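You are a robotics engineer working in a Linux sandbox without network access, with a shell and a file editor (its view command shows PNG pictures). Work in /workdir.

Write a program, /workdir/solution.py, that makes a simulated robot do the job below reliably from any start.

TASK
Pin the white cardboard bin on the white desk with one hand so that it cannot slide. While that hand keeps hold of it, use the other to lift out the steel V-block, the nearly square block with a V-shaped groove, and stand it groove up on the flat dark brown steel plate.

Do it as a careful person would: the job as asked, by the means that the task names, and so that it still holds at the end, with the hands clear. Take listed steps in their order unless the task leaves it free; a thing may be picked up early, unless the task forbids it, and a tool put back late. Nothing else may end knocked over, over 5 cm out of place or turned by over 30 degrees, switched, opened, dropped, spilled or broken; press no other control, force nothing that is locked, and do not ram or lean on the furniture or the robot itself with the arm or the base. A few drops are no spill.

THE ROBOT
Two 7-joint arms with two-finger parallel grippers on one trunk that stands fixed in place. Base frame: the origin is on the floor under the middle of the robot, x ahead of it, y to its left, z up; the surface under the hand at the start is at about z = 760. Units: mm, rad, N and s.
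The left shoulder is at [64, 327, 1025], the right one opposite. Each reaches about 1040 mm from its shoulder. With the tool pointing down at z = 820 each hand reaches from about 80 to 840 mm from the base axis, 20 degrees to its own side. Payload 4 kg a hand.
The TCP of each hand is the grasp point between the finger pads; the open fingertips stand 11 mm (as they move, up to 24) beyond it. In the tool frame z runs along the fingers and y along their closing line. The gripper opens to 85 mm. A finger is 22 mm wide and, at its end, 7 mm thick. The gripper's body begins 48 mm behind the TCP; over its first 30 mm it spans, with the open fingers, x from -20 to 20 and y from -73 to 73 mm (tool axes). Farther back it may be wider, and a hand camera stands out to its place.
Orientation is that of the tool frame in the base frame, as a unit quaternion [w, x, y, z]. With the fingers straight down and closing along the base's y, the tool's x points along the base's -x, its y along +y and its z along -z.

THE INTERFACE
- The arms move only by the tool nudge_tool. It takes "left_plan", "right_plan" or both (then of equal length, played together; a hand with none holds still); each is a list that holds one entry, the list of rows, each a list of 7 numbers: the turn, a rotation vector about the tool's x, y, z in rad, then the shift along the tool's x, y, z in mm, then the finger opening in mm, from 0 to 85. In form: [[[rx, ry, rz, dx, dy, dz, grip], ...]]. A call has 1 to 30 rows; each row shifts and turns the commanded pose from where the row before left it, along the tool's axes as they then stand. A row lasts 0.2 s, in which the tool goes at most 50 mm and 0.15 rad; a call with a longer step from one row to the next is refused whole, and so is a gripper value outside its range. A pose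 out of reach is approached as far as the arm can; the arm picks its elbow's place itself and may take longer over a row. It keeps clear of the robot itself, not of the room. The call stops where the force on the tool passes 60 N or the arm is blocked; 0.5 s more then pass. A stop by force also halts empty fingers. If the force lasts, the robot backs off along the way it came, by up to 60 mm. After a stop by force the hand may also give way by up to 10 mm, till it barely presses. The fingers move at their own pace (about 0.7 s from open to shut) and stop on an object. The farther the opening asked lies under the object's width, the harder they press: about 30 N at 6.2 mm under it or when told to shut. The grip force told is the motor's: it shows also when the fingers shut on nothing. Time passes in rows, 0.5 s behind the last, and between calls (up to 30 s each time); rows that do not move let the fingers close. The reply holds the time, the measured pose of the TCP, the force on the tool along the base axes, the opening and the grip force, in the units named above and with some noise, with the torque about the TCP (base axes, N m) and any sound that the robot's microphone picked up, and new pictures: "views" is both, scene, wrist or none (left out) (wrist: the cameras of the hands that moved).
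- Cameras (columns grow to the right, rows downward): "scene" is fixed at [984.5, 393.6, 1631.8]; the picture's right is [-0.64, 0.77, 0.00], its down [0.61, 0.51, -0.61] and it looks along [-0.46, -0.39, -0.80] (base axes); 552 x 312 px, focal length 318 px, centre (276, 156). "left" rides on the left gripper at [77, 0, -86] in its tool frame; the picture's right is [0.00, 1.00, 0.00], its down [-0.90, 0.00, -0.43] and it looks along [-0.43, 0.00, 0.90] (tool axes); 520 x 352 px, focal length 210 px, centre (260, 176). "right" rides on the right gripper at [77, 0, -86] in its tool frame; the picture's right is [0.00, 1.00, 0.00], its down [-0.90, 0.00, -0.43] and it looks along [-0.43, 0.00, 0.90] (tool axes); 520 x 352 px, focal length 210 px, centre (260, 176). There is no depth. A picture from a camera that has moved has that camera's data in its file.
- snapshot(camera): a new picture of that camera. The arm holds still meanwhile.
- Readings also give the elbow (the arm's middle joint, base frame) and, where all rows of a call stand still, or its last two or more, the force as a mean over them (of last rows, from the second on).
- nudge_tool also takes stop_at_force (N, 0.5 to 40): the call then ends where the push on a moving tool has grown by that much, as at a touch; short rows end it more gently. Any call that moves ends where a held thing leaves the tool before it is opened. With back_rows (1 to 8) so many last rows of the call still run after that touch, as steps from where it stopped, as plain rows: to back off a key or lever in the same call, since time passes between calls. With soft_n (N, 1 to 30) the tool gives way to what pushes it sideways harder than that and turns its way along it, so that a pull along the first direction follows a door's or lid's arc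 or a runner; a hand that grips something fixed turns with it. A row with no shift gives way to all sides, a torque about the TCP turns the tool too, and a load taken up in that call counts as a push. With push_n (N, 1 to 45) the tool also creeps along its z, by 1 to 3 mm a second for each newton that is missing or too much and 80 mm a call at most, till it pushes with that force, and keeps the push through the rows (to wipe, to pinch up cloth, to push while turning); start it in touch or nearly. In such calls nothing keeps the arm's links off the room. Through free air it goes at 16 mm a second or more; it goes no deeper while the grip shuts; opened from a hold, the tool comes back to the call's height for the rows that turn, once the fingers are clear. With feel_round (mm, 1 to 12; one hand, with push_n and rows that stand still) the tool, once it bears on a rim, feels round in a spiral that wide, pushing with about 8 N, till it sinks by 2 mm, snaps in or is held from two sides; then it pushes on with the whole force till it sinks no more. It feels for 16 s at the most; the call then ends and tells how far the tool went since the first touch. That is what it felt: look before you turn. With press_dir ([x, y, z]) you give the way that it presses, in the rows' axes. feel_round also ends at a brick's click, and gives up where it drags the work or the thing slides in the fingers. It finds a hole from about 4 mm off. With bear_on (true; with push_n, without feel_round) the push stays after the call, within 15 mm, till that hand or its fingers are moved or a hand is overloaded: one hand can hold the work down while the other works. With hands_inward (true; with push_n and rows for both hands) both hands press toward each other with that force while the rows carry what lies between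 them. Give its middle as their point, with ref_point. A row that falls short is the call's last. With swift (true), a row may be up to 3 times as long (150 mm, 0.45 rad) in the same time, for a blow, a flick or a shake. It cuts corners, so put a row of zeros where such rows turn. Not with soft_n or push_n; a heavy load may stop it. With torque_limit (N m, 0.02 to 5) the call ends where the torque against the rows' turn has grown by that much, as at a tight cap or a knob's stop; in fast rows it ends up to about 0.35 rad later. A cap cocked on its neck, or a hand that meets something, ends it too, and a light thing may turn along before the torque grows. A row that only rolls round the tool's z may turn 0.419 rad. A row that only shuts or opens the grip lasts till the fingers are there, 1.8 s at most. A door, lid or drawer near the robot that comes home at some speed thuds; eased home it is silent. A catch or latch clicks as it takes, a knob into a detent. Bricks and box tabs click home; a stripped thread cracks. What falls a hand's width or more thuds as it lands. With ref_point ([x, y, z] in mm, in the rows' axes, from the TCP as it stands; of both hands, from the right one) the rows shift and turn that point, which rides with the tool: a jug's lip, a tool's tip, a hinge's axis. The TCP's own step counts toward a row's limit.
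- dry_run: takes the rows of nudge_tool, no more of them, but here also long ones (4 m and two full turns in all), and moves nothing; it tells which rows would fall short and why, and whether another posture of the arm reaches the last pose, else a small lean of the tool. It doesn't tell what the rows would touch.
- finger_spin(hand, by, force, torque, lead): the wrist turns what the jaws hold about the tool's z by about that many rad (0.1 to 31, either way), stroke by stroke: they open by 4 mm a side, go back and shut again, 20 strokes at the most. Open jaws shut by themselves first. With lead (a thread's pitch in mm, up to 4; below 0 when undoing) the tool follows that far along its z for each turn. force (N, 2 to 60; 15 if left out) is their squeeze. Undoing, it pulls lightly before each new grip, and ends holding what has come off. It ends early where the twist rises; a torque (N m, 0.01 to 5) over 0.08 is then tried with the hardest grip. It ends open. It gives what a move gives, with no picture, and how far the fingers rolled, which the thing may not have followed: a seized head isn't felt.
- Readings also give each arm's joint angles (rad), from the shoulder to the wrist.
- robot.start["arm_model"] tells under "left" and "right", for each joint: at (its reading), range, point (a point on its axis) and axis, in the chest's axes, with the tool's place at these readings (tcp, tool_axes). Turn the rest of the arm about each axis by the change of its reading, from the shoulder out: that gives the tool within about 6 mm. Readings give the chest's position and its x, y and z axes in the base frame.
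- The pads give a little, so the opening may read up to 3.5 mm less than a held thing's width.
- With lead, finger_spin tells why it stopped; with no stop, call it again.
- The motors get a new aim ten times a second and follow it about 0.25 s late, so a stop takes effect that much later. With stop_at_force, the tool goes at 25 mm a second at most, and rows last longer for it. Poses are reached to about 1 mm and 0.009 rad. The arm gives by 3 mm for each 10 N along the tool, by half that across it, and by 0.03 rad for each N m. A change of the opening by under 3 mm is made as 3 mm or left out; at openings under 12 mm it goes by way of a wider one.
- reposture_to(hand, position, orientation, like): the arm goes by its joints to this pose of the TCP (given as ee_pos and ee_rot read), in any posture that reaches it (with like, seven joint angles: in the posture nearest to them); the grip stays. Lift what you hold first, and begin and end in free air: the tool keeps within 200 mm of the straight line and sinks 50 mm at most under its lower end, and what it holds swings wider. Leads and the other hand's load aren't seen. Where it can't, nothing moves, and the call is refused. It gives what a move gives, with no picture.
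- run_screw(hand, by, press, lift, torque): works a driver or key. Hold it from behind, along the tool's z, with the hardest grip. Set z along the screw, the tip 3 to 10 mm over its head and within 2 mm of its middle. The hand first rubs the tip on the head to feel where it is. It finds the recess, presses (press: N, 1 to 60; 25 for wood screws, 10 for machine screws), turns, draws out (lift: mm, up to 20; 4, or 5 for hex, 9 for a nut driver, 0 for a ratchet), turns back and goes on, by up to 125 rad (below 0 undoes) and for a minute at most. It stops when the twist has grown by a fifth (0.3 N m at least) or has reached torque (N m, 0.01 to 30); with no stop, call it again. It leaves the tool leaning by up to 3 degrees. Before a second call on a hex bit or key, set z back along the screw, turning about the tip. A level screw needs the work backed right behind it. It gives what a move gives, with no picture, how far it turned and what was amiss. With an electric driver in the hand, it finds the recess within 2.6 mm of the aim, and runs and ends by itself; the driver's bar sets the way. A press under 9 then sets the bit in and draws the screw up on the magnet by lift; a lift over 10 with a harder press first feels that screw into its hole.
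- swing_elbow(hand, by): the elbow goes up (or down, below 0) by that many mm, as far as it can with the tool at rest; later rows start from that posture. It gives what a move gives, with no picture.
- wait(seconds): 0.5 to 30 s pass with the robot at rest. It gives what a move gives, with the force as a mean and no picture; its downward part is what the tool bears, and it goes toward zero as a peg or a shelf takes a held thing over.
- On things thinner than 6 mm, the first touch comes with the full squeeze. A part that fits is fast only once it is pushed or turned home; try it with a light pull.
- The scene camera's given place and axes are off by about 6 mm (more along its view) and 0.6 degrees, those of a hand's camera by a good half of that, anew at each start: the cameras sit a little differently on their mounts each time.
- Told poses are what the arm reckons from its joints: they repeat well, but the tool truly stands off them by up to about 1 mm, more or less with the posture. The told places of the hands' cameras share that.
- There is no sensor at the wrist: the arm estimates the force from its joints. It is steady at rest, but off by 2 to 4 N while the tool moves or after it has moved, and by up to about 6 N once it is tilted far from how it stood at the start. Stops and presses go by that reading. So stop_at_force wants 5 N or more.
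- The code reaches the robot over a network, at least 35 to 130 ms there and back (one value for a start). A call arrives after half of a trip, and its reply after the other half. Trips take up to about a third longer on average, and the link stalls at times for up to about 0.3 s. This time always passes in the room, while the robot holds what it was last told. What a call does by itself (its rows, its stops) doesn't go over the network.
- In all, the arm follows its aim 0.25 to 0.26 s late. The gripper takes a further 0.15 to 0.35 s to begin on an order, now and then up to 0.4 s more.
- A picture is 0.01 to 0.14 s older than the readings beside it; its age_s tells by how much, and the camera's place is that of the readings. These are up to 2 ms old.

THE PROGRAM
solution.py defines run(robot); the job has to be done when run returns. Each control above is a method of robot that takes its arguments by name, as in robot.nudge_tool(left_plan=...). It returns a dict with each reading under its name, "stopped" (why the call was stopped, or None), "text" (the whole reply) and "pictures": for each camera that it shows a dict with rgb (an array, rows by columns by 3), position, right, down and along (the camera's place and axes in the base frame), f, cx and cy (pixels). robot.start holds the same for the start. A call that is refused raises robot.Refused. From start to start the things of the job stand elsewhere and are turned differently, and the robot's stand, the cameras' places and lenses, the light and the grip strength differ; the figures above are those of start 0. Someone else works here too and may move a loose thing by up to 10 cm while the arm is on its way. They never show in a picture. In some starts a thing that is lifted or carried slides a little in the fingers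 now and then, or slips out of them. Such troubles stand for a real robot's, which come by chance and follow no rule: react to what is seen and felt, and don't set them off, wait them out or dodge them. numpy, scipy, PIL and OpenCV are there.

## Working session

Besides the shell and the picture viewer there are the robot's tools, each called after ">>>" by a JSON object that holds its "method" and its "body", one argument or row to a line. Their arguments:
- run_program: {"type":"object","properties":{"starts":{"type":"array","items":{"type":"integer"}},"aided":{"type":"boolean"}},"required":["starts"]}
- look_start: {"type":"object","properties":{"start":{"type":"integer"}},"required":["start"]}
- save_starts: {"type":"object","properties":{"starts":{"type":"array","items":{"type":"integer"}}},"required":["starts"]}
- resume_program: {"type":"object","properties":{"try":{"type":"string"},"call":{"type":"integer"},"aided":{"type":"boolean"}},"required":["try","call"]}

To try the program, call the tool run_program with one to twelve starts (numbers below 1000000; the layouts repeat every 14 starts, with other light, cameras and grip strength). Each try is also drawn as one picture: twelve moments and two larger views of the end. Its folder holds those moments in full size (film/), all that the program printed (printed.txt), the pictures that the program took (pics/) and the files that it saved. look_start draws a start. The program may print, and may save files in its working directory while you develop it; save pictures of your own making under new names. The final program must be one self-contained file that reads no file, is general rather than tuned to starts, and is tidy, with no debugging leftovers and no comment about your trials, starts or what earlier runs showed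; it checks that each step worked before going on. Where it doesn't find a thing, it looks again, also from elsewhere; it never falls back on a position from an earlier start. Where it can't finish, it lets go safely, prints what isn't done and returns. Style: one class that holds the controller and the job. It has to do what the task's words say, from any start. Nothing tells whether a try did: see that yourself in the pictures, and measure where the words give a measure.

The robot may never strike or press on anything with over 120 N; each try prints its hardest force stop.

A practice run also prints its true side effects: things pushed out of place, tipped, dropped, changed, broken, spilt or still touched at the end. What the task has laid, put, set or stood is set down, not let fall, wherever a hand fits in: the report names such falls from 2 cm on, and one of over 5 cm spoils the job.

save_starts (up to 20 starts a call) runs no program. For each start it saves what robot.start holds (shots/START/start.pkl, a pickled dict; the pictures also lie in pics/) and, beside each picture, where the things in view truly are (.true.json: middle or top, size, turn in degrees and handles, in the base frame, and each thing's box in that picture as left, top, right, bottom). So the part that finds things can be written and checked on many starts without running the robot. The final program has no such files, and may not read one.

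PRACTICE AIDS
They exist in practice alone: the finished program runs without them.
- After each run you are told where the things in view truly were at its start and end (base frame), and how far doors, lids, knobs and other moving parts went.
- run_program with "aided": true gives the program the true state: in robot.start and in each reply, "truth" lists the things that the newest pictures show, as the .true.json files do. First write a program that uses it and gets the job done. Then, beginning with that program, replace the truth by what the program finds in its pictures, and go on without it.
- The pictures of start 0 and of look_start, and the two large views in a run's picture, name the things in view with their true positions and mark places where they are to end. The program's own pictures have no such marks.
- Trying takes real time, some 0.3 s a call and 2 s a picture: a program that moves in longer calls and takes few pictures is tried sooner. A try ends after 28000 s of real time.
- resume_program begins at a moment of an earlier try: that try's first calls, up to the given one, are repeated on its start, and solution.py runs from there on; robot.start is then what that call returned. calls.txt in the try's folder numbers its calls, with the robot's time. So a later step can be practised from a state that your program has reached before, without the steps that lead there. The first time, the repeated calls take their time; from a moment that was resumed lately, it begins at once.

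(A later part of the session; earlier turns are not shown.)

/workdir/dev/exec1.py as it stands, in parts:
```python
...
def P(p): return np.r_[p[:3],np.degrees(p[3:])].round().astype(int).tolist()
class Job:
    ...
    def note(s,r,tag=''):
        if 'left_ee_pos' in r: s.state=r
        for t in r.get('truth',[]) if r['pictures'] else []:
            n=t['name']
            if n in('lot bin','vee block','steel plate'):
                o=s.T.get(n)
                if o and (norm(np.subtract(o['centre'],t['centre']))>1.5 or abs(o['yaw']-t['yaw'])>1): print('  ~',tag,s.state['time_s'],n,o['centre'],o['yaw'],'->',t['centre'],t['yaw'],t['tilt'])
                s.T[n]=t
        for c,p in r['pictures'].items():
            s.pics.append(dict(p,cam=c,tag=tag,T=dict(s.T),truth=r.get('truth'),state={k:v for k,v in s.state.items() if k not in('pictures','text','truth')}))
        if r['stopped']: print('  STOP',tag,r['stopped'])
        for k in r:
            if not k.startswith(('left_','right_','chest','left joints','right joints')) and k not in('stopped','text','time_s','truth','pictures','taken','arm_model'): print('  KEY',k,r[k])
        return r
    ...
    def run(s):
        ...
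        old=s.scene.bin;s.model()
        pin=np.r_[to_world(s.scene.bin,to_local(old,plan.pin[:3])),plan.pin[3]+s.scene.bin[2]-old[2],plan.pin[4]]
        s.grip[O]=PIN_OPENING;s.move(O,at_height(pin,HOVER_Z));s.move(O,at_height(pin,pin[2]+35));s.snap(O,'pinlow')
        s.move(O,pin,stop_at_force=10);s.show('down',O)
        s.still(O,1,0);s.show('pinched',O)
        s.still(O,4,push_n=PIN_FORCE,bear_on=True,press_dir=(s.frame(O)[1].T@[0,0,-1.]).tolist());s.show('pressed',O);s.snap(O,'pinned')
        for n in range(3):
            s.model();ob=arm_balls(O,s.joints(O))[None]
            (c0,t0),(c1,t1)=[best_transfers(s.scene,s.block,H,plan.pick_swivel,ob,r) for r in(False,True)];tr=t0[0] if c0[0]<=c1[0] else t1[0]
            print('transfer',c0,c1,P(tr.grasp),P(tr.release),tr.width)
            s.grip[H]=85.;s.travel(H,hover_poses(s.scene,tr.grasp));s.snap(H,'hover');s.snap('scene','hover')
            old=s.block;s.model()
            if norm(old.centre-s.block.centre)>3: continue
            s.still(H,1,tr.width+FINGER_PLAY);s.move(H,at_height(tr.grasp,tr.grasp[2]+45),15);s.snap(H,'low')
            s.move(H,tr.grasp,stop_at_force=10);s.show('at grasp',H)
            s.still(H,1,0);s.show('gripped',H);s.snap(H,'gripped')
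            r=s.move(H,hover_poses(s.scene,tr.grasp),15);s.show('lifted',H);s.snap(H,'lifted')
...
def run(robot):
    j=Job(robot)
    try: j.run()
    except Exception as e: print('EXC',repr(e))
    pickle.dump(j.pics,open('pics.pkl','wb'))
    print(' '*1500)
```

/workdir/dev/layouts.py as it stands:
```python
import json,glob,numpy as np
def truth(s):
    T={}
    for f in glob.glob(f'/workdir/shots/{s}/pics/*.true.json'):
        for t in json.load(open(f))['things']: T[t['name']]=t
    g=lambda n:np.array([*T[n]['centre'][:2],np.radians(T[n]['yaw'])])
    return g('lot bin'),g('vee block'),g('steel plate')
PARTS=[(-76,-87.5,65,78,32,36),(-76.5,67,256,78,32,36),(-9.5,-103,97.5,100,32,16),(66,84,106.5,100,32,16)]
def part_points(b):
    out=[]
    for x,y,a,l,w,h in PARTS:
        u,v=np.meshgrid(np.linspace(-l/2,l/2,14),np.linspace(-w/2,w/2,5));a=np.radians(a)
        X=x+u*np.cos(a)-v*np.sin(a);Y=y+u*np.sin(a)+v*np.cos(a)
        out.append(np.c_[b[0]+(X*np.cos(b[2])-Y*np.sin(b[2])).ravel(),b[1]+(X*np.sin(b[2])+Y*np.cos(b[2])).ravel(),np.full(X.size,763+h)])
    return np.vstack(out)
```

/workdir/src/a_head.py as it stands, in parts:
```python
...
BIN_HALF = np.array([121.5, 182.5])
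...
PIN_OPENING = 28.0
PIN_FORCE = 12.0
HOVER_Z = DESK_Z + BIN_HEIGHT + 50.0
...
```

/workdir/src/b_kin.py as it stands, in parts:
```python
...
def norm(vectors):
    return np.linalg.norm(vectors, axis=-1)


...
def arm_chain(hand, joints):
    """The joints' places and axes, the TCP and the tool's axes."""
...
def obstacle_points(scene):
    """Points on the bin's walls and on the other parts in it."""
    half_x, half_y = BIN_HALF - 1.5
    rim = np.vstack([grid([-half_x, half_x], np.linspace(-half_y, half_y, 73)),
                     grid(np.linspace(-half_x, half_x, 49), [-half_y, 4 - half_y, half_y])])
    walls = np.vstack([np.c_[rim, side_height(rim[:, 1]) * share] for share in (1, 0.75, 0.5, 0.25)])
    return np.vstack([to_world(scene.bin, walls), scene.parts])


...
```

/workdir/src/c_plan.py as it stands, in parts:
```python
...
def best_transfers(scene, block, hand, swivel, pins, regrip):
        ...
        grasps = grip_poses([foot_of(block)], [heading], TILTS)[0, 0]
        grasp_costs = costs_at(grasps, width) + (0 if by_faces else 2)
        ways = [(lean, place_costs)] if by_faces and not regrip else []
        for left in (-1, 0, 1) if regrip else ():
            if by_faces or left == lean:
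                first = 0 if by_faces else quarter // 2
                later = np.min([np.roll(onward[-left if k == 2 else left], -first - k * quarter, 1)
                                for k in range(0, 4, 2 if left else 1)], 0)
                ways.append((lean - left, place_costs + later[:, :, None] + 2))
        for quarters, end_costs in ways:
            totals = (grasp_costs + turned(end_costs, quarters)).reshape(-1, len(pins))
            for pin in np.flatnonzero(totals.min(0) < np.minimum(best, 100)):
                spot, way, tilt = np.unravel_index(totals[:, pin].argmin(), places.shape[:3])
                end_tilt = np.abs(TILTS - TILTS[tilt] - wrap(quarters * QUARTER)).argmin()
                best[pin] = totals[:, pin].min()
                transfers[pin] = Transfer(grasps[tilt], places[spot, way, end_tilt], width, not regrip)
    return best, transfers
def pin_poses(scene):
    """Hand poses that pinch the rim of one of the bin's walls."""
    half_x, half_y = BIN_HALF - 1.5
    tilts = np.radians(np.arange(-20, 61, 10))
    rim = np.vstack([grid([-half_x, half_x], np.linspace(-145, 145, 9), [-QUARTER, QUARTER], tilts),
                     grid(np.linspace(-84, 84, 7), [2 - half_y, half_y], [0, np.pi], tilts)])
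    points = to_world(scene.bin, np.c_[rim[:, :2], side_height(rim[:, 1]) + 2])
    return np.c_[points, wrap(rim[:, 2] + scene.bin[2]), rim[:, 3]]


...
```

```bash
cd /workdir; sed -i 's/tr=t0\[0\] if c0\[0\]<=c1\[0\] else t1\[0\]/tr=t0[0] or t1[0]/' dev/exec1.py
sed -i "s/if not k.startswith(('left_',/if not k.startswith(('stopped','left_',/; s/print('  STOP',tag,r\['stopped'\])/print('  STOP',tag,r['stopped'].replace('the force on the tool changed by as much as was asked','touch').split('; the commanded')[0])/" dev/exec1.py
sed -i 's/PIN_FORCE = 12.0/PIN_FORCE = 8.0/' src/a_head.py
python3 - <<'EOF'
s=open('/workdir/src/c_plan.py').read()
s=s.replace("""    half_x, half_y = BIN_HALF - 1.5
    tilts""","""    half_x, half_y = BIN_HALF - 3
    tilts""").replace("[2 - half_y, half_y]","[-half_y, half_y]").replace("later[:, :, None] + 2)","later[:, :, None] + 3)")
open('/workdir/src/c_plan.py','w').write(s)
EOF
(cat src/a_head.py src/b_kin.py src/c_plan.py; sed -n '/^PARTS/,$p' dev/layouts.py; cat dev/exec1.py) | sed "s/    print(' '\*1500)/    print('\\\\n'*700)/" > solution.py; tail -3 solution.py
```

```text
    except Exception as e: print('EXC',repr(e))
    pickle.dump(j.pics,open('pics.pkl','wb'))
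    print('\n'*700)
```

>>> {"method": "run_program", "body": {
  "starts": [0,2,4,5,6,7,8,9,10,11,12,13],
  "aided": true
}}

```text
start 0: the program ran to its end; ended at 99 s after 51 calls; force stops 0; side effects: none; picture: runs/006_start0/film.png
truly, at the start (base frame, mm): lot bin middle [771.0, 147.0, 805.0], turned 95.0 degrees; vee block middle [829.0, 206.0, 781.0], turned 29.0 degrees; steel plate middle [413.0, -201.0, 763.0], turned 107.0 degrees; shop towel middle [466.0, -416.0, 764.0], its own corners [[347.0, -334.0, 761.0], [346.0, -341.0, 762.0], [353.0, -340.0, 764.0], [358.0, -336.0, 765.0]], 27% lying open; chuck jaw middle [711.0, 65.0, 781.0], turned -9.0 degrees
truly, at the end (base frame, mm): lot bin middle [771.0, 147.0, 805.0], turned 95.0 degrees; vee block middle [413.0, -204.0, 784.0], turned -75.0 degrees; steel plate middle [413.0, -201.0, 763.0], turned 107.0 degrees; shop towel middle [466.0, -416.0, 764.0], its own corners [[347.0, -334.0, 761.0], [346.0, -341.0, 762.0], [353.0, -340.0, 764.0], [358.0, -336.0, 765.0]], 27% lying open; strap clamp middle [682.0, 206.0, 771.0], turned -158.0 degrees; chuck jaw middle [711.0, 65.0, 781.0], turned -9.0 degrees
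plan 1.9 left [600, 48, 852, -85, -20]
pin joints [-0.04  0.07 -0.22  0.02  0.19  0.11 -0.08]
down 51.5 [599, 48, 852, -85, -20] [0.3, 0.2, -0.1] 28.9 0.0 other [-1.6, -1.0, -0.2]
pinched 52.9 [600, 48, 852, -85, -20] [2.2, 0.7, -0.4] 6.0 29.1 other [-1.7, -0.9, -0.2]
pressed 54.2 [600, 48, 852, -85, -20] [-0.5, -1.8, 8.1] 6.0 28.9 other [-1.7, -1.0, -0.2]
transfer [0.35352448] [3.5072233] [825, 204, 792, 29, 25] [412, -198, 795, -75, 25] 44.0
at grasp 63.5 [825, 205, 792, 29, 25] [-1.1, -0.4, 2.3] 59.1 0.2 other [-0.5, -1.6, 7.9]
gripped 65.3 [825, 205, 792, 29, 25] [-0.8, -1.4, 2.1] 43.9 29.4 other [-0.8, -1.5, 8.4]
lifted 67.5 [825, 204, 899, 29, 25] [-1.5, -0.5, -4.7] 43.9 29.4 other [-0.8, -1.6, 8.3]
  ~ lifted 67.5 vee block [829.0, 207.0, 781.0] 29.0 -> [829.0, 205.0, 888.0] 29.0 0
  miss left [0, 1, 3, 0, 0]
carried 78.1 [412, -197, 843, -75, 25] [-0.1, 2.3, -5.1] 43.9 29.5 other [0.8, -0.3, 7.6]
  ~ carried 78.1 vee block [829.0, 205.0, 888.0] 29.0 -> [413.0, -202.0, 832.0] -75.0 0
  STOP move stopped in row 13 (left hand): touch
  miss left [1, -1, 6, 0, 0]
down 82.4 [413, -198, 794, -75, 25] [1.1, 0.9, -2.1] 43.9 29.5 other [0.8, -0.4, 7.7]
  ~ placed 85.7 vee block [413.0, -202.0, 832.0] -75.0 -> [413.0, -204.0, 784.0] -75.0 0
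pin end 91.1 [600, 48, 852, -85, -20] [0.6, -0.3, 8.0] 6.0 29.9 other [-1.1, -0.1, 0.3]

start 2: the program ran to its end; ended at 39 s after 16 calls; force stops 0; side effects: none; picture: runs/006_start2/film.png
truly, at the start (base frame, mm): lot bin middle [751.0, 289.0, 805.0], turned 51.0 degrees; vee block middle [834.0, 292.0, 781.0], turned -15.0 degrees; steel plate middle [843.0, -150.0, 763.0], turned -148.0 degrees; chuck jaw middle [651.0, 271.0, 781.0], turned -53.0 degrees; strap clamp middle [727.0, 393.0, 771.0], turned 158.0 degrees
truly, at the end (base frame, mm): lot bin middle [751.0, 289.0, 805.0], turned 51.0 degrees; vee block middle [834.0, 292.0, 781.0], turned -15.0 degrees; steel plate middle [843.0, -150.0, 763.0], turned -148.0 degrees; chuck jaw middle [651.0, 271.0, 781.0], turned -53.0 degrees; strap clamp middle [727.0, 393.0, 771.0], turned 158.0 degrees; shop towel middle [766.0, -366.0, 764.0], its own corners [[647.0, -284.0, 761.0], [646.0, -291.0, 762.0], [653.0, -290.0, 764.0], [658.0, -286.0, 765.0]], 27% lying open; chuck jaw middle [772.0, 175.0, 781.0], turned 116.0 degrees; strap clamp middle [825.0, 217.0, 771.0], turned 148.0 degrees
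plan 14.9 left [576, 358, 852, 51, 60]
EXC RuntimeError('no path right [560, -340, 1040, 0, 23] [576, 358, 930, 51, 60]')

start 4: the program ran to its end; ended at 104 s after 51 calls; force stops 0; side effects: none; picture: runs/006_start4/film.png
truly, at the start (base frame, mm): lot bin middle [681.0, 333.0, 805.0], turned 105.0 degrees; vee block middle [728.0, 401.0, 781.0], turned 38.0 degrees; steel plate middle [603.0, -70.0, 763.0], turned 25.0 degrees; strap clamp middle [583.0, 375.0, 771.0], turned -149.0 degrees; chuck jaw middle [636.0, 242.0, 781.0], turned 1.0 degrees
truly, at the end (base frame, mm): lot bin middle [681.0, 333.0, 805.0], turned 105.0 degrees; vee block middle [604.0, -70.0, 784.0], turned -105.0 degrees; steel plate middle [603.0, -70.0, 763.0], turned 25.0 degrees; strap clamp middle [584.0, 376.0, 771.0], turned -149.0 degrees; chuck jaw middle [636.0, 242.0, 781.0], turned 1.0 degrees; shop towel middle [716.0, -366.0, 764.0], its own corners [[597.0, -284.0, 761.0], [596.0, -291.0, 762.0], [603.0, -290.0, 764.0], [608.0, -286.0, 765.0]], 27% lying open; strap clamp middle [783.0, 350.0, 771.0], turned -158.0 degrees; chuck jaw middle [785.0, 282.0, 781.0], turned 170.0 degrees
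plan 3.1 left [607, 190, 852, 15, 50]
pin joints [-0.04  0.   -0.08  0.01  0.05  0.04 -0.01]
down 55.5 [606, 190, 851, 15, 50] [0.3, -0.2, 2.9] 27.6 0.0 other [-0.4, 0.2, 0.3]
pinched 57.0 [607, 189, 851, 15, 50] [0.3, -0.2, 2.8] 3.6 32.9 other [-0.5, 0.2, 0.4]
pressed 58.4 [607, 189, 851, 15, 50] [-0.5, -2.4, 7.3] 3.6 33.0 other [-0.5, 0.0, 0.2]
transfer [1.08966854] [3.5546751] [725, 399, 792, 38, 25] [604, -67, 795, -105, 25] 44.0
at grasp 68.4 [726, 399, 791, 38, 25] [-1.8, 1.1, 2.2] 59.3 0.0 other [-0.6, -2.5, 7.8]
gripped 70.2 [726, 399, 792, 38, 25] [-1.3, -2.5, 2.9] 44.1 37.1 other [0.1, -1.8, 6.8]
lifted 72.5 [725, 399, 900, 38, 25] [-1.4, 0.7, -3.7] 44.1 36.5 other [-0.7, -2.2, 7.4]
  ~ lifted 72.5 vee block [728.0, 401.0, 781.0] 38.0 -> [728.0, 401.0, 889.0] 38.0 0
carried 81.8 [603, -67, 842, -105, 25] [-0.6, 0.0, -4.1] 44.1 36.7 other [-0.4, -2.2, 7.2]
  ~ carried 81.8 vee block [728.0, 401.0, 889.0] 38.0 -> [602.0, -70.0, 832.0] -105.0 0
  STOP move stopped in row 14 (left hand): touch
  miss left [1, 0, 5, 0, 0]
down 86.8 [604, -67, 794, -105, 25] [-0.9, 1.1, -4.0] 44.1 36.6 other [-0.8, -2.3, 7.4]
  ~ placed 89.6 vee block [603.0, -70.0, 831.0] -105.0 -> [604.0, -70.0, 784.0] -105.0 0
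pin end 96.3 [607, 190, 851, 15, 50] [-0.4, -2.1, 7.2] 3.6 33.8 other [-2.6, -0.6, -0.3]

start 5: the program ran to its end; ended at 106 s after 50 calls; force stops 0; side effects: none; picture: runs/006_start5/film.png
truly, at the start (base frame, mm): lot bin middle [684.0, 247.0, 805.0], turned -69.0 degrees; vee block middle [645.0, 174.0, 781.0], turned -135.0 degrees; steel plate middle [791.0, -195.0, 763.0], turned 126.0 degrees; chuck jaw middle [575.0, 286.0, 781.0], turned -4.0 degrees; strap clamp middle [585.0, 219.0, 771.0], turned 28.0 degrees
truly, at the end (base frame, mm): lot bin middle [684.0, 248.0, 805.0], turned -69.0 degrees; vee block middle [753.0, -171.0, 784.0], turned -45.0 degrees; steel plate middle [791.0, -195.0, 763.0], turned 126.0 degrees; chuck jaw middle [575.0, 287.0, 781.0], turned -4.0 degrees; strap clamp middle [585.0, 220.0, 771.0], turned 28.0 degrees; shop towel middle [716.0, -415.0, 764.0], its own corners [[597.0, -334.0, 761.0], [596.0, -341.0, 762.0], [603.0, -340.0, 764.0], [608.0, -336.0, 765.0]], 27% lying open; strap clamp middle [786.0, 216.0, 771.0], turned 38.0 degrees
plan 4.7 left [591, 84, 825, 21, 60]
pin joints [ 0.01 -0.01  0.01  0.01 -0.01 -0.    0.  ]
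down 58.5 [591, 84, 825, 21, 60] [-2.1, 0.0, 0.6] 27.7 0.1 other [-3.1, -1.3, -0.3]
pinched 59.9 [593, 82, 825, 20, 60] [-2.3, -2.8, 1.2] 3.6 19.3 other [-3.2, -1.3, -0.5]
pressed 61.3 [593, 82, 825, 21, 60] [-4.4, -4.5, 8.3] 3.6 19.4 other [-3.2, -1.3, -0.4]
transfer [2.5787327] [5.45076971] [648, 177, 792, -135, 30] [751, -168, 795, -45, 30] 44.0
at grasp 72.6 [648, 177, 792, -135, 30] [-1.5, -2.3, 0.2] 59.0 0.1 other [-4.3, -4.0, 8.5]
gripped 74.6 [648, 177, 792, -135, 30] [-1.9, -0.8, 0.0] 43.9 23.0 other [-3.9, -4.0, 8.5]
lifted 76.9 [648, 178, 900, -135, 30] [-4.1, 0.0, -5.8] 43.9 22.9 other [-4.0, -4.0, 7.9]
  ~ lifted 76.9 vee block [645.0, 174.0, 781.0] -136.0 -> [646.0, 175.0, 889.0] -135.0 0
carried 83.3 [751, -167, 839, -45, 30] [-1.3, -1.8, -7.0] 43.9 23.0 other [-3.5, -3.1, 7.5]
  ~ carried 83.3 vee block [646.0, 175.0, 889.0] -135.0 -> [753.0, -169.0, 828.0] -45.0 0
  miss left [1, -1, 6, 0, 0]
down 87.5 [751, -169, 795, -45, 30] [-0.2, -2.4, 0.1] 43.9 22.8 other [-3.1, -3.3, 7.7]
  ~ placed 90.8 vee block [753.0, -169.0, 828.0] -45.0 -> [753.0, -171.0, 784.0] -45.0 0
  miss left [0, -2, 2, 0, 0]
pin end 96.6 [593, 82, 824, 21, 61] [-3.9, -2.6, 8.3] 3.6 19.3 other [-0.2, -1.0, -1.8]

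start 6: the program ran to its end; ended at 70 s after 40 calls; force stops 0; side effects: lot is still touched; picture: runs/006_start6/film.png
truly, at the start (base frame, mm): lot bin middle [835.0, 110.0, 805.0], turned 101.0 degrees; vee block middle [886.0, 175.0, 781.0], turned 35.0 degrees; steel plate middle [787.0, -164.0, 763.0], turned 85.0 degrees; strap clamp middle [740.0, 158.0, 771.0], turned -152.0 degrees
truly, at the end (base frame, mm): lot bin middle [835.0, 110.0, 805.0], turned 101.0 degrees; vee block middle [866.0, 167.0, 781.0], turned 35.0 degrees; steel plate middle [787.0, -164.0, 763.0], turned 85.0 degrees; strap clamp middle [938.0, 120.0, 771.0], turned -161.0 degrees; strap clamp middle [740.0, 158.0, 771.0], turned -152.0 degrees; chuck jaw middle [936.0, 52.0, 781.0], turned 166.0 degrees; chuck jaw middle [785.0, 21.0, 781.0], turned -3.0 degrees
plan 4.2 right [670, 199, 852, 11, 30]
pin joints [-0.04  0.14 -0.25  0.03  0.14  0.23  0.  ]
down 48.0 [670, 199, 852, 11, 30] [-0.1, 1.3, -0.5] 27.8 0.1 other [-1.1, -0.2, 0.5]
pinched 49.5 [671, 199, 852, 11, 30] [-2.4, 2.7, -0.2] 3.7 18.2 other [-1.1, -0.2, 0.6]
pressed 50.9 [671, 199, 851, 11, 30] [-3.2, 4.4, 8.4] 3.7 18.6 other [-1.1, -0.2, 0.5]
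transfer [4.32252374] [10.34101388] [881, 171, 790, 35, 50] [782, -161, 793, -30, 50] 44.0
at grasp 62.9 [880, 171, 790, 35, 50] [-4.4, 1.1, -0.7] 59.2 0.1 other [-3.5, 4.1, 7.8]
gripped 64.8 [881, 171, 790, 35, 50] [-4.2, 2.2, -1.4] 44.0 21.8 other [-4.0, 4.3, 8.7]
  STOP move stopped in row 8 (right hand): the arm was blocked
  KEY stops so far 1
  miss right [-18, -7, -108, 0, -6]
lifted 67.6 [863, 164, 792, 35, 44] [-1.5, 1.7, -3.9] 44.0 22.0 other [-3.4, 4.1, 8.4]
  ~ lifted 67.6 vee block [886.0, 175.0, 781.0] 35.0 -> [867.0, 168.0, 783.0] 35.0 4
  KEY stops so far 1
  ~ dropped 69.6 vee block [867.0, 168.0, 783.0] 35.0 -> [866.0, 167.0, 781.0] 35.0 0
EXC RuntimeError('no path right [862, 163, 792, 35, 44] [560, -340, 1040, 0, 23]')

start 7: the program ran to its end; ended at 48 s after 16 calls; force stops 0; side effects: none; picture: runs/006_start7/film.png
truly, at the start (base frame, mm): lot bin middle [879.0, 71.0, 805.0], turned -46.0 degrees; vee block middle [871.0, -12.0, 781.0], turned -113.0 degrees; steel plate middle [789.0, -287.0, 763.0], turned 5.0 degrees
truly, at the end (base frame, mm): lot bin middle [879.0, 71.0, 805.0], turned -46.0 degrees; vee block middle [871.0, -12.0, 781.0], turned -113.0 degrees; steel plate middle [789.0, -287.0, 763.0], turned 5.0 degrees; shop towel middle [766.0, -466.0, 764.0], its own corners [[647.0, -384.0, 761.0], [646.0, -391.0, 762.0], [653.0, -390.0, 764.0], [658.0, -386.0, 765.0]], 27% lying open; chuck jaw middle [763.0, 66.0, 781.0], turned 19.0 degrees; chuck jaw middle [875.0, 172.0, 781.0], turned -151.0 degrees
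plan 8.3 right [969, 236, 852, -46, 60]
EXC RuntimeError('no path left [560, 340, 1040, 0, 23] [969, 236, 930, -46, 60]')

start 8: the program ran to its end; ended at 66 s after 40 calls; force stops 0; side effects: lot is still touched; picture: runs/006_start8/film.png
truly, at the start (base frame, mm): lot bin middle [788.0, 234.0, 805.0], turned -10.0 degrees; vee block middle [831.0, 163.0, 781.0], turned -76.0 degrees; steel plate middle [684.0, -125.0, 763.0], turned 131.0 degrees
truly, at the end (base frame, mm): lot bin middle [789.0, 234.0, 805.0], turned -10.0 degrees; vee block middle [812.0, 152.0, 781.0], turned -77.0 degrees; steel plate middle [684.0, -125.0, 763.0], turned 131.0 degrees; strap clamp middle [761.0, 134.0, 771.0], turned 87.0 degrees; chuck jaw middle [725.0, 313.0, 781.0], turned -114.0 degrees; chuck jaw middle [699.0, 161.0, 781.0], turned 55.0 degrees; strap clamp middle [869.0, 304.0, 771.0], turned 97.0 degrees
plan 1.0 right [684, 326, 852, 80, 0]
pin joints [-0.04  0.07 -0.24  0.02  0.19  0.12 -0.06]
down 47.0 [684, 326, 852, 80, 0] [0.9, -1.2, -0.5] 28.0 0.0 other [-0.5, -0.9, -1.9]
pinched 48.3 [683, 326, 852, 80, 0] [-1.7, -0.9, 0.8] 3.6 36.1 other [-0.5, -1.0, -1.8]
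pressed 49.6 [683, 326, 852, 80, 0] [-2.5, -0.1, 8.0] 3.6 35.5 other [-0.4, -0.9, -2.0]
transfer [1.27424544] [4.9243018] [825, 162, 791, 13, 45] [679, -124, 794, -15, 45] 50.0
at grasp 60.1 [825, 161, 791, 13, 45] [0.3, -2.0, -1.3] 65.2 0.0 other [-2.1, -0.3, 7.8]
gripped 61.8 [825, 162, 791, 13, 45] [0.9, -1.9, -1.3] 50.1 39.9 other [-1.9, -0.4, 7.5]
  STOP move stopped in row 8 (right hand): the arm was blocked
  KEY stops so far 1
  miss right [-18, -10, -105, 0, -6]
lifted 64.5 [807, 152, 795, 13, 39] [-0.2, -1.5, -4.4] 50.1 40.1 other [-2.0, -0.4, 8.0]
  ~ lifted 64.5 vee block [832.0, 163.0, 781.0] -77.0 -> [812.0, 152.0, 785.0] -77.0 7
  KEY stops so far 1
  ~ dropped 65.8 vee block [812.0, 152.0, 785.0] -77.0 -> [812.0, 152.0, 781.0] -77.0 0
EXC RuntimeError('no path right [807, 152, 795, 13, 38] [560, -340, 1040, 0, 23]')

start 9: the program ran to its end; ended at 35 s after 14 calls; force stops 0; side effects: none; picture: runs/006_start9/film.png
truly, at the start (base frame, mm): lot bin middle [907.0, 170.0, 805.0], turned 99.0 degrees; vee block middle [960.0, 233.0, 781.0], turned 33.0 degrees; steel plate middle [689.0, -91.0, 763.0], turned -166.0 degrees
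truly, at the end (base frame, mm): lot bin middle [907.0, 170.0, 805.0], turned 99.0 degrees; vee block middle [960.0, 233.0, 781.0], turned 33.0 degrees; steel plate middle [689.0, -91.0, 763.0], turned -166.0 degrees; shop towel middle [766.0, -416.0, 764.0], its own corners [[647.0, -334.0, 761.0], [646.0, -341.0, 762.0], [653.0, -340.0, 764.0], [658.0, -336.0, 765.0]], 27% lying open; strap clamp middle [814.0, 222.0, 771.0], turned -154.0 degrees
EXC IndexError('list index out of range')

start 10: the program ran to its end; ended at 89 s after 50 calls; force stops 0; side effects: none; picture: runs/006_start10/film.png
truly, at the start (base frame, mm): lot bin middle [746.0, 174.0, 805.0], turned -10.0 degrees; vee block middle [788.0, 102.0, 781.0], turned -77.0 degrees; steel plate middle [856.0, -160.0, 763.0], turned 98.0 degrees; chuck jaw middle [656.0, 101.0, 781.0], turned 55.0 degrees; chuck jaw middle [683.0, 253.0, 781.0], turned -115.0 degrees
truly, at the end (base frame, mm): lot bin middle [746.0, 174.0, 805.0], turned -10.0 degrees; vee block middle [857.0, -159.0, 784.0], turned -120.0 degrees; steel plate middle [856.0, -160.0, 763.0], turned 98.0 degrees; chuck jaw middle [683.0, 253.0, 781.0], turned -115.0 degrees; chuck jaw middle [656.0, 101.0, 781.0], turned 55.0 degrees; shop towel middle [816.0, -366.0, 764.0], its own corners [[697.0, -284.0, 761.0], [696.0, -291.0, 762.0], [703.0, -290.0, 764.0], [708.0, -286.0, 765.0]], 27% lying open; strap clamp middle [827.0, 244.0, 771.0], turned 96.0 degrees; strap clamp middle [718.0, 74.0, 771.0], turned 87.0 degrees
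plan 0.4 right [642, 266, 852, 80, 0]
pin joints [-0.05  0.1  -0.27  0.03  0.2   0.15 -0.08]
down 47.3 [642, 265, 851, 80, 0] [-1.3, 0.7, 2.1] 27.7 0.1 other [-0.3, 2.4, -0.4]
pinched 48.7 [641, 265, 851, 80, 0] [-1.9, 0.4, 2.1] 3.6 37.7 other [-0.5, 2.2, -0.3]
pressed 50.1 [641, 265, 851, 80, 0] [-3.2, 1.0, 8.3] 3.6 38.1 other [-0.5, 2.4, -0.5]
transfer [0.38666236] [3.68027352] [784, 101, 792, 13, 35] [852, -158, 795, -30, 35] 50.0
  miss right [1, -1, -3, 0, 0]
at grasp 60.6 [784, 101, 792, 13, 35] [2.4, 1.5, -2.1] 65.3 0.1 other [-3.0, 0.9, 8.1]
gripped 62.5 [783, 101, 792, 13, 35] [2.9, 1.9, -1.3] 50.2 41.8 other [-3.1, 1.0, 8.2]
lifted 64.8 [783, 101, 900, 13, 35] [2.6, 2.6, -7.6] 50.2 41.8 other [-3.4, 1.1, 8.7]
  ~ lifted 64.8 vee block [788.0, 103.0, 782.0] -77.0 -> [788.0, 104.0, 888.0] -77.0 1
carried 69.3 [852, -158, 840, -30, 35] [2.6, 1.3, -8.0] 50.2 41.4 other [-3.0, 1.0, 8.6]
  ~ carried 69.3 vee block [788.0, 104.0, 888.0] -77.0 -> [856.0, -159.0, 829.0] -120.0 1
  STOP move stopped in row 14 (right hand): touch
  miss right [0, 0, 6, 0, 0]
down 74.9 [852, -157, 795, -30, 35] [2.3, 2.5, -3.1] 50.2 41.6 other [-2.6, 0.8, 8.0]
  ~ placed 78.2 vee block [856.0, -159.0, 829.0] -120.0 -> [857.0, -159.0, 784.0] -120.0 0
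pin end 82.7 [642, 265, 851, 80, 0] [-2.4, 1.1, 8.0] 3.6 37.9 other [1.8, 1.9, -2.0]

start 11: the program ran to its end; ended at 99 s after 51 calls; force stops 0; side effects: none; picture: runs/006_start11/film.png
truly, at the start (base frame, mm): lot bin middle [594.0, 183.0, 805.0], turned 152.0 degrees; vee block middle [575.0, 264.0, 781.0], turned 86.0 degrees; steel plate middle [765.0, -227.0, 763.0], turned 165.0 degrees; strap clamp middle [497.0, 140.0, 771.0], turned -101.0 degrees; strap clamp middle [651.0, 269.0, 771.0], turned -110.0 degrees; chuck jaw middle [631.0, 88.0, 781.0], turned 48.0 degrees; chuck jaw middle [702.0, 225.0, 781.0], turned -143.0 degrees
truly, at the end (base frame, mm): lot bin middle [594.0, 183.0, 805.0], turned 152.0 degrees; vee block middle [764.0, -226.0, 784.0], turned -60.0 degrees; steel plate middle [765.0, -227.0, 763.0], turned 165.0 degrees; strap clamp middle [651.0, 269.0, 771.0], turned -110.0 degrees; shop towel middle [466.0, -416.0, 764.0], its own corners [[347.0, -334.0, 761.0], [346.0, -341.0, 762.0], [353.0, -340.0, 764.0], [358.0, -336.0, 765.0]], 27% lying open; chuck jaw middle [702.0, 225.0, 781.0], turned -142.0 degrees; strap clamp middle [497.0, 139.0, 771.0], turned -101.0 degrees; chuck jaw middle [631.0, 88.0, 781.0], turned 48.0 degrees
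plan 0.5 right [436, 64, 852, 152, -20]
  joints differ [-2.72 -0.91 -2.35 -0.03 -0.71  0.31  0.69]
pin joints [-1.32  0.77 -2.34 -0.01  1.6   0.95  4.86]
down 51.0 [435, 64, 852, 152, -20] [-1.6, 0.1, -0.6] 28.5 0.0 other [0.4, -1.5, 0.7]
pinched 52.3 [436, 63, 852, 152, -20] [-0.7, 0.6, 0.5] 6.0 23.9 other [0.4, -1.5, 0.6]
pressed 53.7 [436, 63, 852, 152, -21] [-3.4, 2.0, 7.2] 6.0 23.1 other [0.4, -1.6, 0.6]
transfer [0.4705281] [4.60316011] [575, 260, 792, 86, 30] [763, -224, 795, -60, 30] 43.99999999999999
at grasp 65.2 [575, 260, 791, 86, 30] [-0.6, 0.3, 1.8] 59.1 0.1 other [-1.9, 0.5, 6.1]
gripped 67.0 [575, 260, 791, 86, 30] [-1.2, -0.4, 2.3] 44.1 24.5 other [-1.1, -0.2, 5.6]
lifted 69.2 [574, 260, 900, 86, 30] [-0.2, -0.4, -4.4] 44.1 24.1 other [-2.2, 0.5, 6.3]
  ~ lifted 69.2 vee block [575.0, 263.0, 782.0] 86.0 -> [574.0, 263.0, 891.0] 86.0 0
carried 78.5 [763, -222, 837, -60, 30] [0.9, 1.1, -4.4] 44.1 23.8 other [-2.5, 0.7, 8.8]
  ~ carried 78.5 vee block [574.0, 263.0, 891.0] 86.0 -> [764.0, -225.0, 827.0] -60.0 0
  STOP move stopped in row 14 (right hand): touch
  miss right [-1, 1, 5, 0, 0]
down 83.4 [762, -223, 794, -60, 30] [1.1, 0.1, -1.9] 44.1 24.2 other [-2.2, 0.5, 6.5]
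  ~ placed 85.9 vee block [764.0, -225.0, 827.0] -60.0 -> [764.0, -226.0, 784.0] -60.0 0
pin end 89.7 [437, 63, 850, 152, -21] [-1.2, 0.8, 8.4] 6.0 22.8 other [1.0, 0.4, -0.3]

start 12: the program ran to its end; ended at 96 s after 51 calls; force stops 0; side effects: none; picture: runs/006_start12/film.png
truly, at the start (base frame, mm): lot bin middle [661.0, 201.0, 805.0], turned -87.0 degrees; vee block middle [601.0, 144.0, 781.0], turned -154.0 degrees; steel plate middle [754.0, -208.0, 763.0], turned 140.0 degrees; strap clamp middle [558.0, 206.0, 771.0], turned 10.0 degrees; chuck jaw middle [570.0, 273.0, 781.0], turned -22.0 degrees; shop towel middle [466.0, -415.0, 764.0], its own corners [[347.0, -334.0, 761.0], [346.0, -341.0, 762.0], [353.0, -340.0, 764.0], [358.0, -336.0, 765.0]], 27% lying open
truly, at the end (base frame, mm): lot bin middle [662.0, 200.0, 805.0], turned -87.0 degrees; vee block middle [754.0, -207.0, 784.0], turned 30.0 degrees; steel plate middle [754.0, -208.0, 763.0], turned 140.0 degrees; chuck jaw middle [571.0, 272.0, 781.0], turned -22.0 degrees; strap clamp middle [558.0, 206.0, 771.0], turned 10.0 degrees; shop towel middle [466.0, -415.0, 764.0], its own corners [[347.0, -334.0, 761.0], [346.0, -341.0, 762.0], [353.0, -340.0, 764.0], [358.0, -336.0, 765.0]], 27% lying open; chuck jaw middle [725.0, 280.0, 781.0], turned 168.0 degrees; strap clamp middle [748.0, 138.0, 771.0], turned 19.0 degrees
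plan 1.9 right [727, 323, 852, 3, 0]
pin joints [ 0.06 -0.03  0.25  0.01 -0.21 -0.02  0.07]
down 51.7 [727, 323, 851, 3, 0] [1.4, 1.1, 1.2] 28.4 0.0 other [1.3, 0.4, 0.0]
pinched 53.1 [727, 324, 852, 3, 0] [0.9, 2.1, 1.5] 3.5 17.2 other [1.3, 0.4, -0.1]
pressed 54.4 [727, 324, 852, 3, 0] [-2.2, 2.4, 6.9] 3.5 16.7 other [1.3, 0.4, -0.1]
transfer [1.92187307] [4.95233481] [602, 143, 791, 116, 10] [753, -207, 794, -60, 10] 50.0
at grasp 66.2 [601, 143, 791, 116, 10] [-0.4, 0.6, -1.1] 65.1 0.2 other [-1.7, 2.5, 6.7]
gripped 67.8 [602, 142, 791, 116, 10] [-0.9, -1.6, 0.2] 50.0 20.5 other [-1.4, 2.5, 7.5]
lifted 70.1 [602, 143, 899, 116, 10] [1.5, -1.2, -6.7] 50.0 21.3 other [-2.3, 2.3, 7.4]
  ~ lifted 70.1 vee block [602.0, 143.0, 781.0] -154.0 -> [602.0, 144.0, 889.0] -154.0 0
carried 79.7 [754, -206, 838, -60, 10] [0.2, -1.2, -6.0] 50.0 20.9 other [-1.1, 2.5, 8.2]
  ~ carried 79.7 vee block [602.0, 144.0, 889.0] -154.0 -> [754.0, -207.0, 829.0] 30.0 0
  STOP move stopped in row 13 (right hand): touch
  miss right [0, 0, 6, 0, 0]
down 84.0 [754, -207, 794, -60, 10] [-0.4, -0.1, -2.8] 50.0 20.9 other [-1.2, 2.1, 7.9]
  ~ placed 86.3 vee block [754.0, -207.0, 829.0] 30.0 -> [754.0, -207.0, 784.0] 30.0 0
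pin end 90.1 [728, 323, 851, 3, 0] [-0.8, 2.2, 8.6] 3.5 17.4 other [1.1, -1.6, -1.4]

start 13: the program ran to its end; ended at 71 s after 40 calls; force stops 0; side effects: lot is still touched; picture: runs/006_start13/film.png
truly, at the start (base frame, mm): lot bin middle [787.0, 153.0, 805.0], turned 19.0 degrees; vee block middle [859.0, 112.0, 781.0], turned -47.0 degrees; steel plate middle [366.0, -205.0, 763.0], turned 153.0 degrees; shop towel middle [466.0, -416.0, 764.0], its own corners [[347.0, -334.0, 761.0], [346.0, -341.0, 762.0], [353.0, -340.0, 764.0], [358.0, -336.0, 765.0]], 27% lying open; chuck jaw middle [693.0, 191.0, 781.0], turned -85.0 degrees
truly, at the end (base frame, mm): lot bin middle [787.0, 153.0, 805.0], turned 19.0 degrees; vee block middle [841.0, 109.0, 781.0], turned -49.0 degrees; steel plate middle [366.0, -205.0, 763.0], turned 153.0 degrees; strap clamp middle [812.0, 53.0, 771.0], turned 117.0 degrees; chuck jaw middle [744.0, 45.0, 781.0], turned 84.0 degrees; strap clamp middle [822.0, 254.0, 771.0], turned 126.0 degrees; chuck jaw middle [693.0, 191.0, 781.0], turned -85.0 degrees
plan 0.7 right [729, 323, 852, 19, 0]
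pin joints [-0.03 -0.01 -0.06  0.03  0.04  0.03 -0.01]
down 50.5 [728, 324, 852, 19, 0] [-1.0, -0.9, 1.2] 28.0 0.0 other [1.2, -1.5, -0.6]
pinched 51.9 [729, 323, 852, 19, 0] [-0.5, -0.9, 1.6] 6.1 26.5 other [1.1, -1.5, -0.5]
pressed 53.3 [728, 323, 852, 19, 0] [-3.0, -1.2, 7.3] 6.1 26.5 other [1.2, -1.5, -0.6]
transfer [0.70494166] [4.71804777] [855, 108, 791, 43, 45] [367, -210, 794, 105, 45] 50.0
at grasp 64.3 [855, 109, 790, 43, 45] [1.7, -1.5, 1.4] 65.3 0.1 other [-1.2, -0.1, 8.1]
gripped 66.2 [855, 108, 790, 43, 45] [2.1, -1.2, 0.4] 49.9 26.9 other [-1.7, -0.5, 8.0]
  STOP move stopped in row 8 (right hand): the arm was blocked
  KEY stops so far 1
  miss right [-15, -2, -80, 0, -5]
lifted 69.0 [840, 106, 820, 43, 40] [1.8, -2.5, -5.8] 49.9 26.8 other [-2.5, -0.4, 8.8]
  ~ lifted 69.0 vee block [859.0, 112.0, 781.0] -47.0 -> [842.0, 109.0, 806.0] -47.0 6
  KEY stops so far 1
  ~ dropped 70.4 vee block [842.0, 109.0, 806.0] -47.0 -> [841.0, 109.0, 781.0] -49.0 0
EXC RuntimeError('no path right [840, 106, 820, 43, 40] [560, -340, 1040, 0, 23]')
```

```bash
cd /workdir; cat > dev/j.py <<'EOF'
import sys,pickle
for f in 'a_head b_kin c_plan'.split(): exec(open(f'/workdir/src/{f}.py').read())
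np.set_printoptions(precision=3,suppress=True,linewidth=200)
for d in sys.argv[1:]:
    print(d)
    for p in pickle.load(open(d+'/pics.pkl','rb')):
        if p['tag'] in('hover','gripped','lifted','dropped') and p['cam']!='scene':
            h=p['cam'];s=p['state'];q=np.array(s[h+'_joint angles']);P=arm_chain(h,q)[0]
            print(' ',p['tag'],q,s[h+'_elbow'],P[5].round(),norm(P[5]-P[0]).round(),s[h+'_ft_force'],s[h+'_torque'])
EOF
python3 dev/j.py runs/006_start{6,8,13,10}
```

```text
runs/006_start6
  hover [ 0.456  1.482 -1.513  0.201  1.548  0.778 -0.066] [441.1, -156.1, 1068.1] [ 688.   36. 1099.] 731.0 [-4.5, 1.5, -1.1] [-0.04, -0.59, -0.27]
  gripped [ 0.422  1.628 -1.494  0.279  1.625  0.63  -0.145] [448.0, -168.1, 1007.0] [688.  35. 990.] 727.0 [-4.2, 2.2, -1.4] [0.13, -0.82, -0.33]
  lifted [ 0.442  1.585 -1.415  0.244  1.485  0.752 -0.108] [445.0, -160.2, 1025.0] [ 688.   40. 1015.] 729.0 [-1.5, 1.7, -3.9] [0.09, -0.38, -0.21]
  dropped [ 0.436  1.585 -1.417  0.248  1.48   0.756 -0.108] [446.0, -162.0, 1024.9] [ 689.   37. 1015.] 728.0 [-4.0, 2.3, 0.7] [-0.25, -0.45, -0.46]
runs/006_start8
  hover [ 0.504  1.382 -1.206  0.449  1.724  1.016 -0.86 ] [425.1, -139.1, 1109.1] [ 613.  113. 1121.] 715.0 [1.1, -2.1, -0.6] [-0.03, 0.08, 0.34]
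  gripped [ 0.471  1.52  -1.173  0.534  1.85   0.892 -1.016] [438.0, -148.0, 1052.1] [ 614.  110. 1010.] 707.0 [0.9, -1.9, -1.3] [0.07, 0.0, 0.3]
  lifted [ 0.497  1.506 -1.244  0.463  1.77   1.021 -0.869] [433.0, -137.9, 1057.9] [ 618.  115. 1037.] 714.0 [-0.2, -1.5, -4.4] [0.01, -0.14, 0.13]
  dropped [ 0.497  1.506 -1.244  0.463  1.768  1.023 -0.867] [433.0, -137.9, 1057.9] [ 618.  115. 1037.] 714.0 [-0.1, -2.7, 0.0] [0.05, -0.03, 0.45]
runs/006_start13
  hover [ 0.204  1.45  -1.569  0.553  1.51   0.888 -0.016] [470.9, -257.0, 1082.1] [ 696.  -42. 1120.] 705.0 [2.1, -1.4, 0.7] [-0.05, 0.12, 0.25]
  gripped [ 0.176  1.604 -1.529  0.627  1.611  0.733 -0.082] [476.1, -268.0, 1017.8] [ 694.  -41. 1007.] 697.0 [2.1, -1.2, 0.4] [-0.01, 0.14, 0.2]
  lifted [ 0.208  1.548 -1.585  0.557  1.543  0.897 -0.026] [474.0, -255.2, 1040.9] [ 700.  -37. 1056.] 705.0 [1.8, -2.5, -5.8] [0.31, -0.02, 0.24]
  dropped [ 0.204  1.548 -1.583  0.565  1.545  0.892 -0.031] [473.9, -256.8, 1041.0] [ 700.  -38. 1055.] 704.0 [1.8, -1.7, 1.6] [0.04, 0.22, 0.24]
runs/006_start10
  hover [ 0.346  1.311 -1.279  0.684  1.632  1.176 -0.86 ] [444.9, -201.9, 1138.9] [ 613.   63. 1152.] 690.0 [0.9, 3.5, -1.4] [-0.37, 0.06, -0.13]
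  gripped [ 0.311  1.438 -1.223  0.798  1.749  1.042 -1.009] [458.8, -212.0, 1085.9] [ 610.   61. 1045.] 675.0 [2.9, 1.9, -1.3] [-0.25, 0.34, 0.15]
  lifted [ 0.337  1.307 -1.285  0.702  1.634  1.171 -0.866] [445.1, -205.9, 1141.1] [ 611.   61. 1154.] 688.0 [2.6, 2.6, -7.6] [-0.43, 0.19, -0.16]
```

View /workdir/runs/006_start8/film.png

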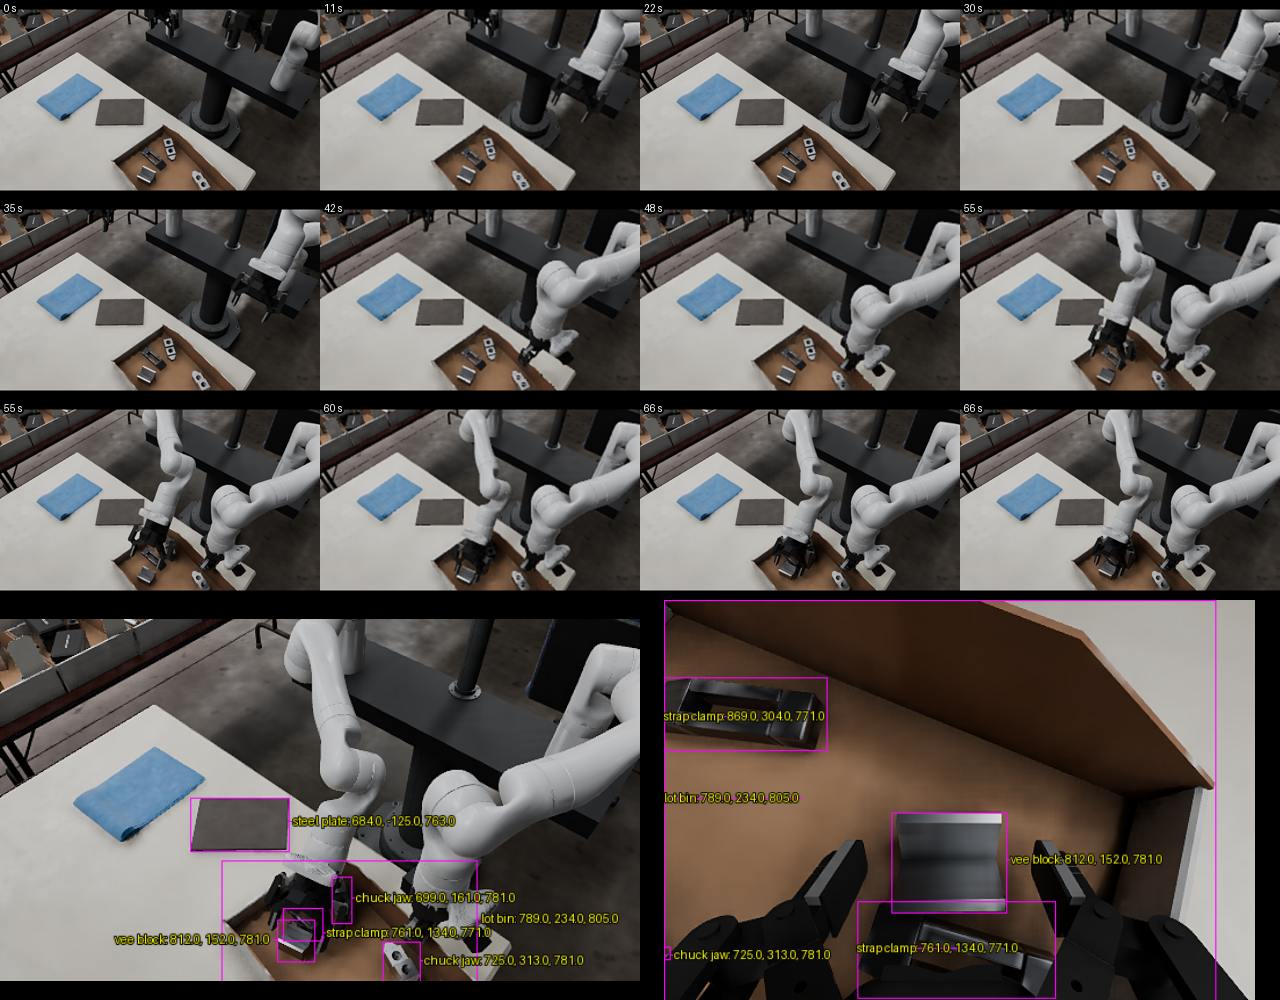

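```bash
cd /workdir; cat > dev/tq.py <<'EOF'
def torque2(hand,q,load):
    P,A,tcp,F=arm_chain(hand,q);S,E,W=P[...,1,:],P[...,3,:],P[...,5,:]
    m=1.1636*(99.6+328)/420.8*(E-S)+(0.9302+.6781)*(E-S)+(0.9302*75.5+.6781*272)/314.3*(W-E)+(.6781+.5+1.05+load)*(W-S)+(.6781*45.5+.5*136+1.05*205+load*317)/309.5*(tcp-W)
    return 9.81e-3*(np.cross(m,[0,0,-1.])*A[...,1,:]).sum(-1)
EOF
cat > dev/j.py <<'EOF'
import sys,pickle
for f in 'a_head b_kin c_plan'.split(): exec(open(f'/workdir/src/{f}.py').read())
exec(open('/workdir/dev/tq.py').read())
for d in sys.argv[1:]:
    o=[]
    for p in pickle.load(open(d+'/pics.pkl','rb')):
        if p['tag'] in('gripped','lifted','carried') and p['cam']!='scene':
            h=p['cam'];s=p['state'];q=np.array(s[h+'_joint angles']);o.append((p['tag'],round(float(torque2(h,q,.52)),2)))
    print(d,o)
EOF
python3 dev/j.py runs/006_start{6,8,13,10,5,0} runs/005_start3
```

```text
runs/006_start6 [('gripped', 36.9), ('lifted', 36.72)]
runs/006_start8 [('gripped', 35.57), ('lifted', 35.47)]
runs/006_start13 [('gripped', 34.53), ('lifted', 34.67)]
runs/006_start10 [('gripped', 33.23), ('lifted', 33.2), ('carried', 33.42)]
runs/006_start5 [('gripped', 29.99), ('lifted', 29.98), ('carried', 34.17)]
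runs/006_start0 [('gripped', 32.41), ('lifted', 32.41), ('carried', 23.18)]
runs/005_start3 [('gripped', 30.72), ('lifted', 30.97), ('carried', 31.8), ('gripped', 26.62), ('lifted', 26.74), ('carried', 28.59), ('gripped', 29.9), ('lifted', 29.58), ('carried', 28.22)]
```

```bash
cd /workdir; cat > dev/quiet.py <<'EOF'
import builtins
_LOG=open('log.txt','w')
def print(*a,**k): builtins.print(*a,file=_LOG,flush=True)
EOF
(cat src/a_head.py src/b_kin.py src/c_plan.py dev/quiet.py; sed -n '/^PARTS/,$p' dev/layouts.py; cat dev/exec1.py) | sed "/    print(' '\*1500)/d" > solution.py
```

```text
(no output)
```

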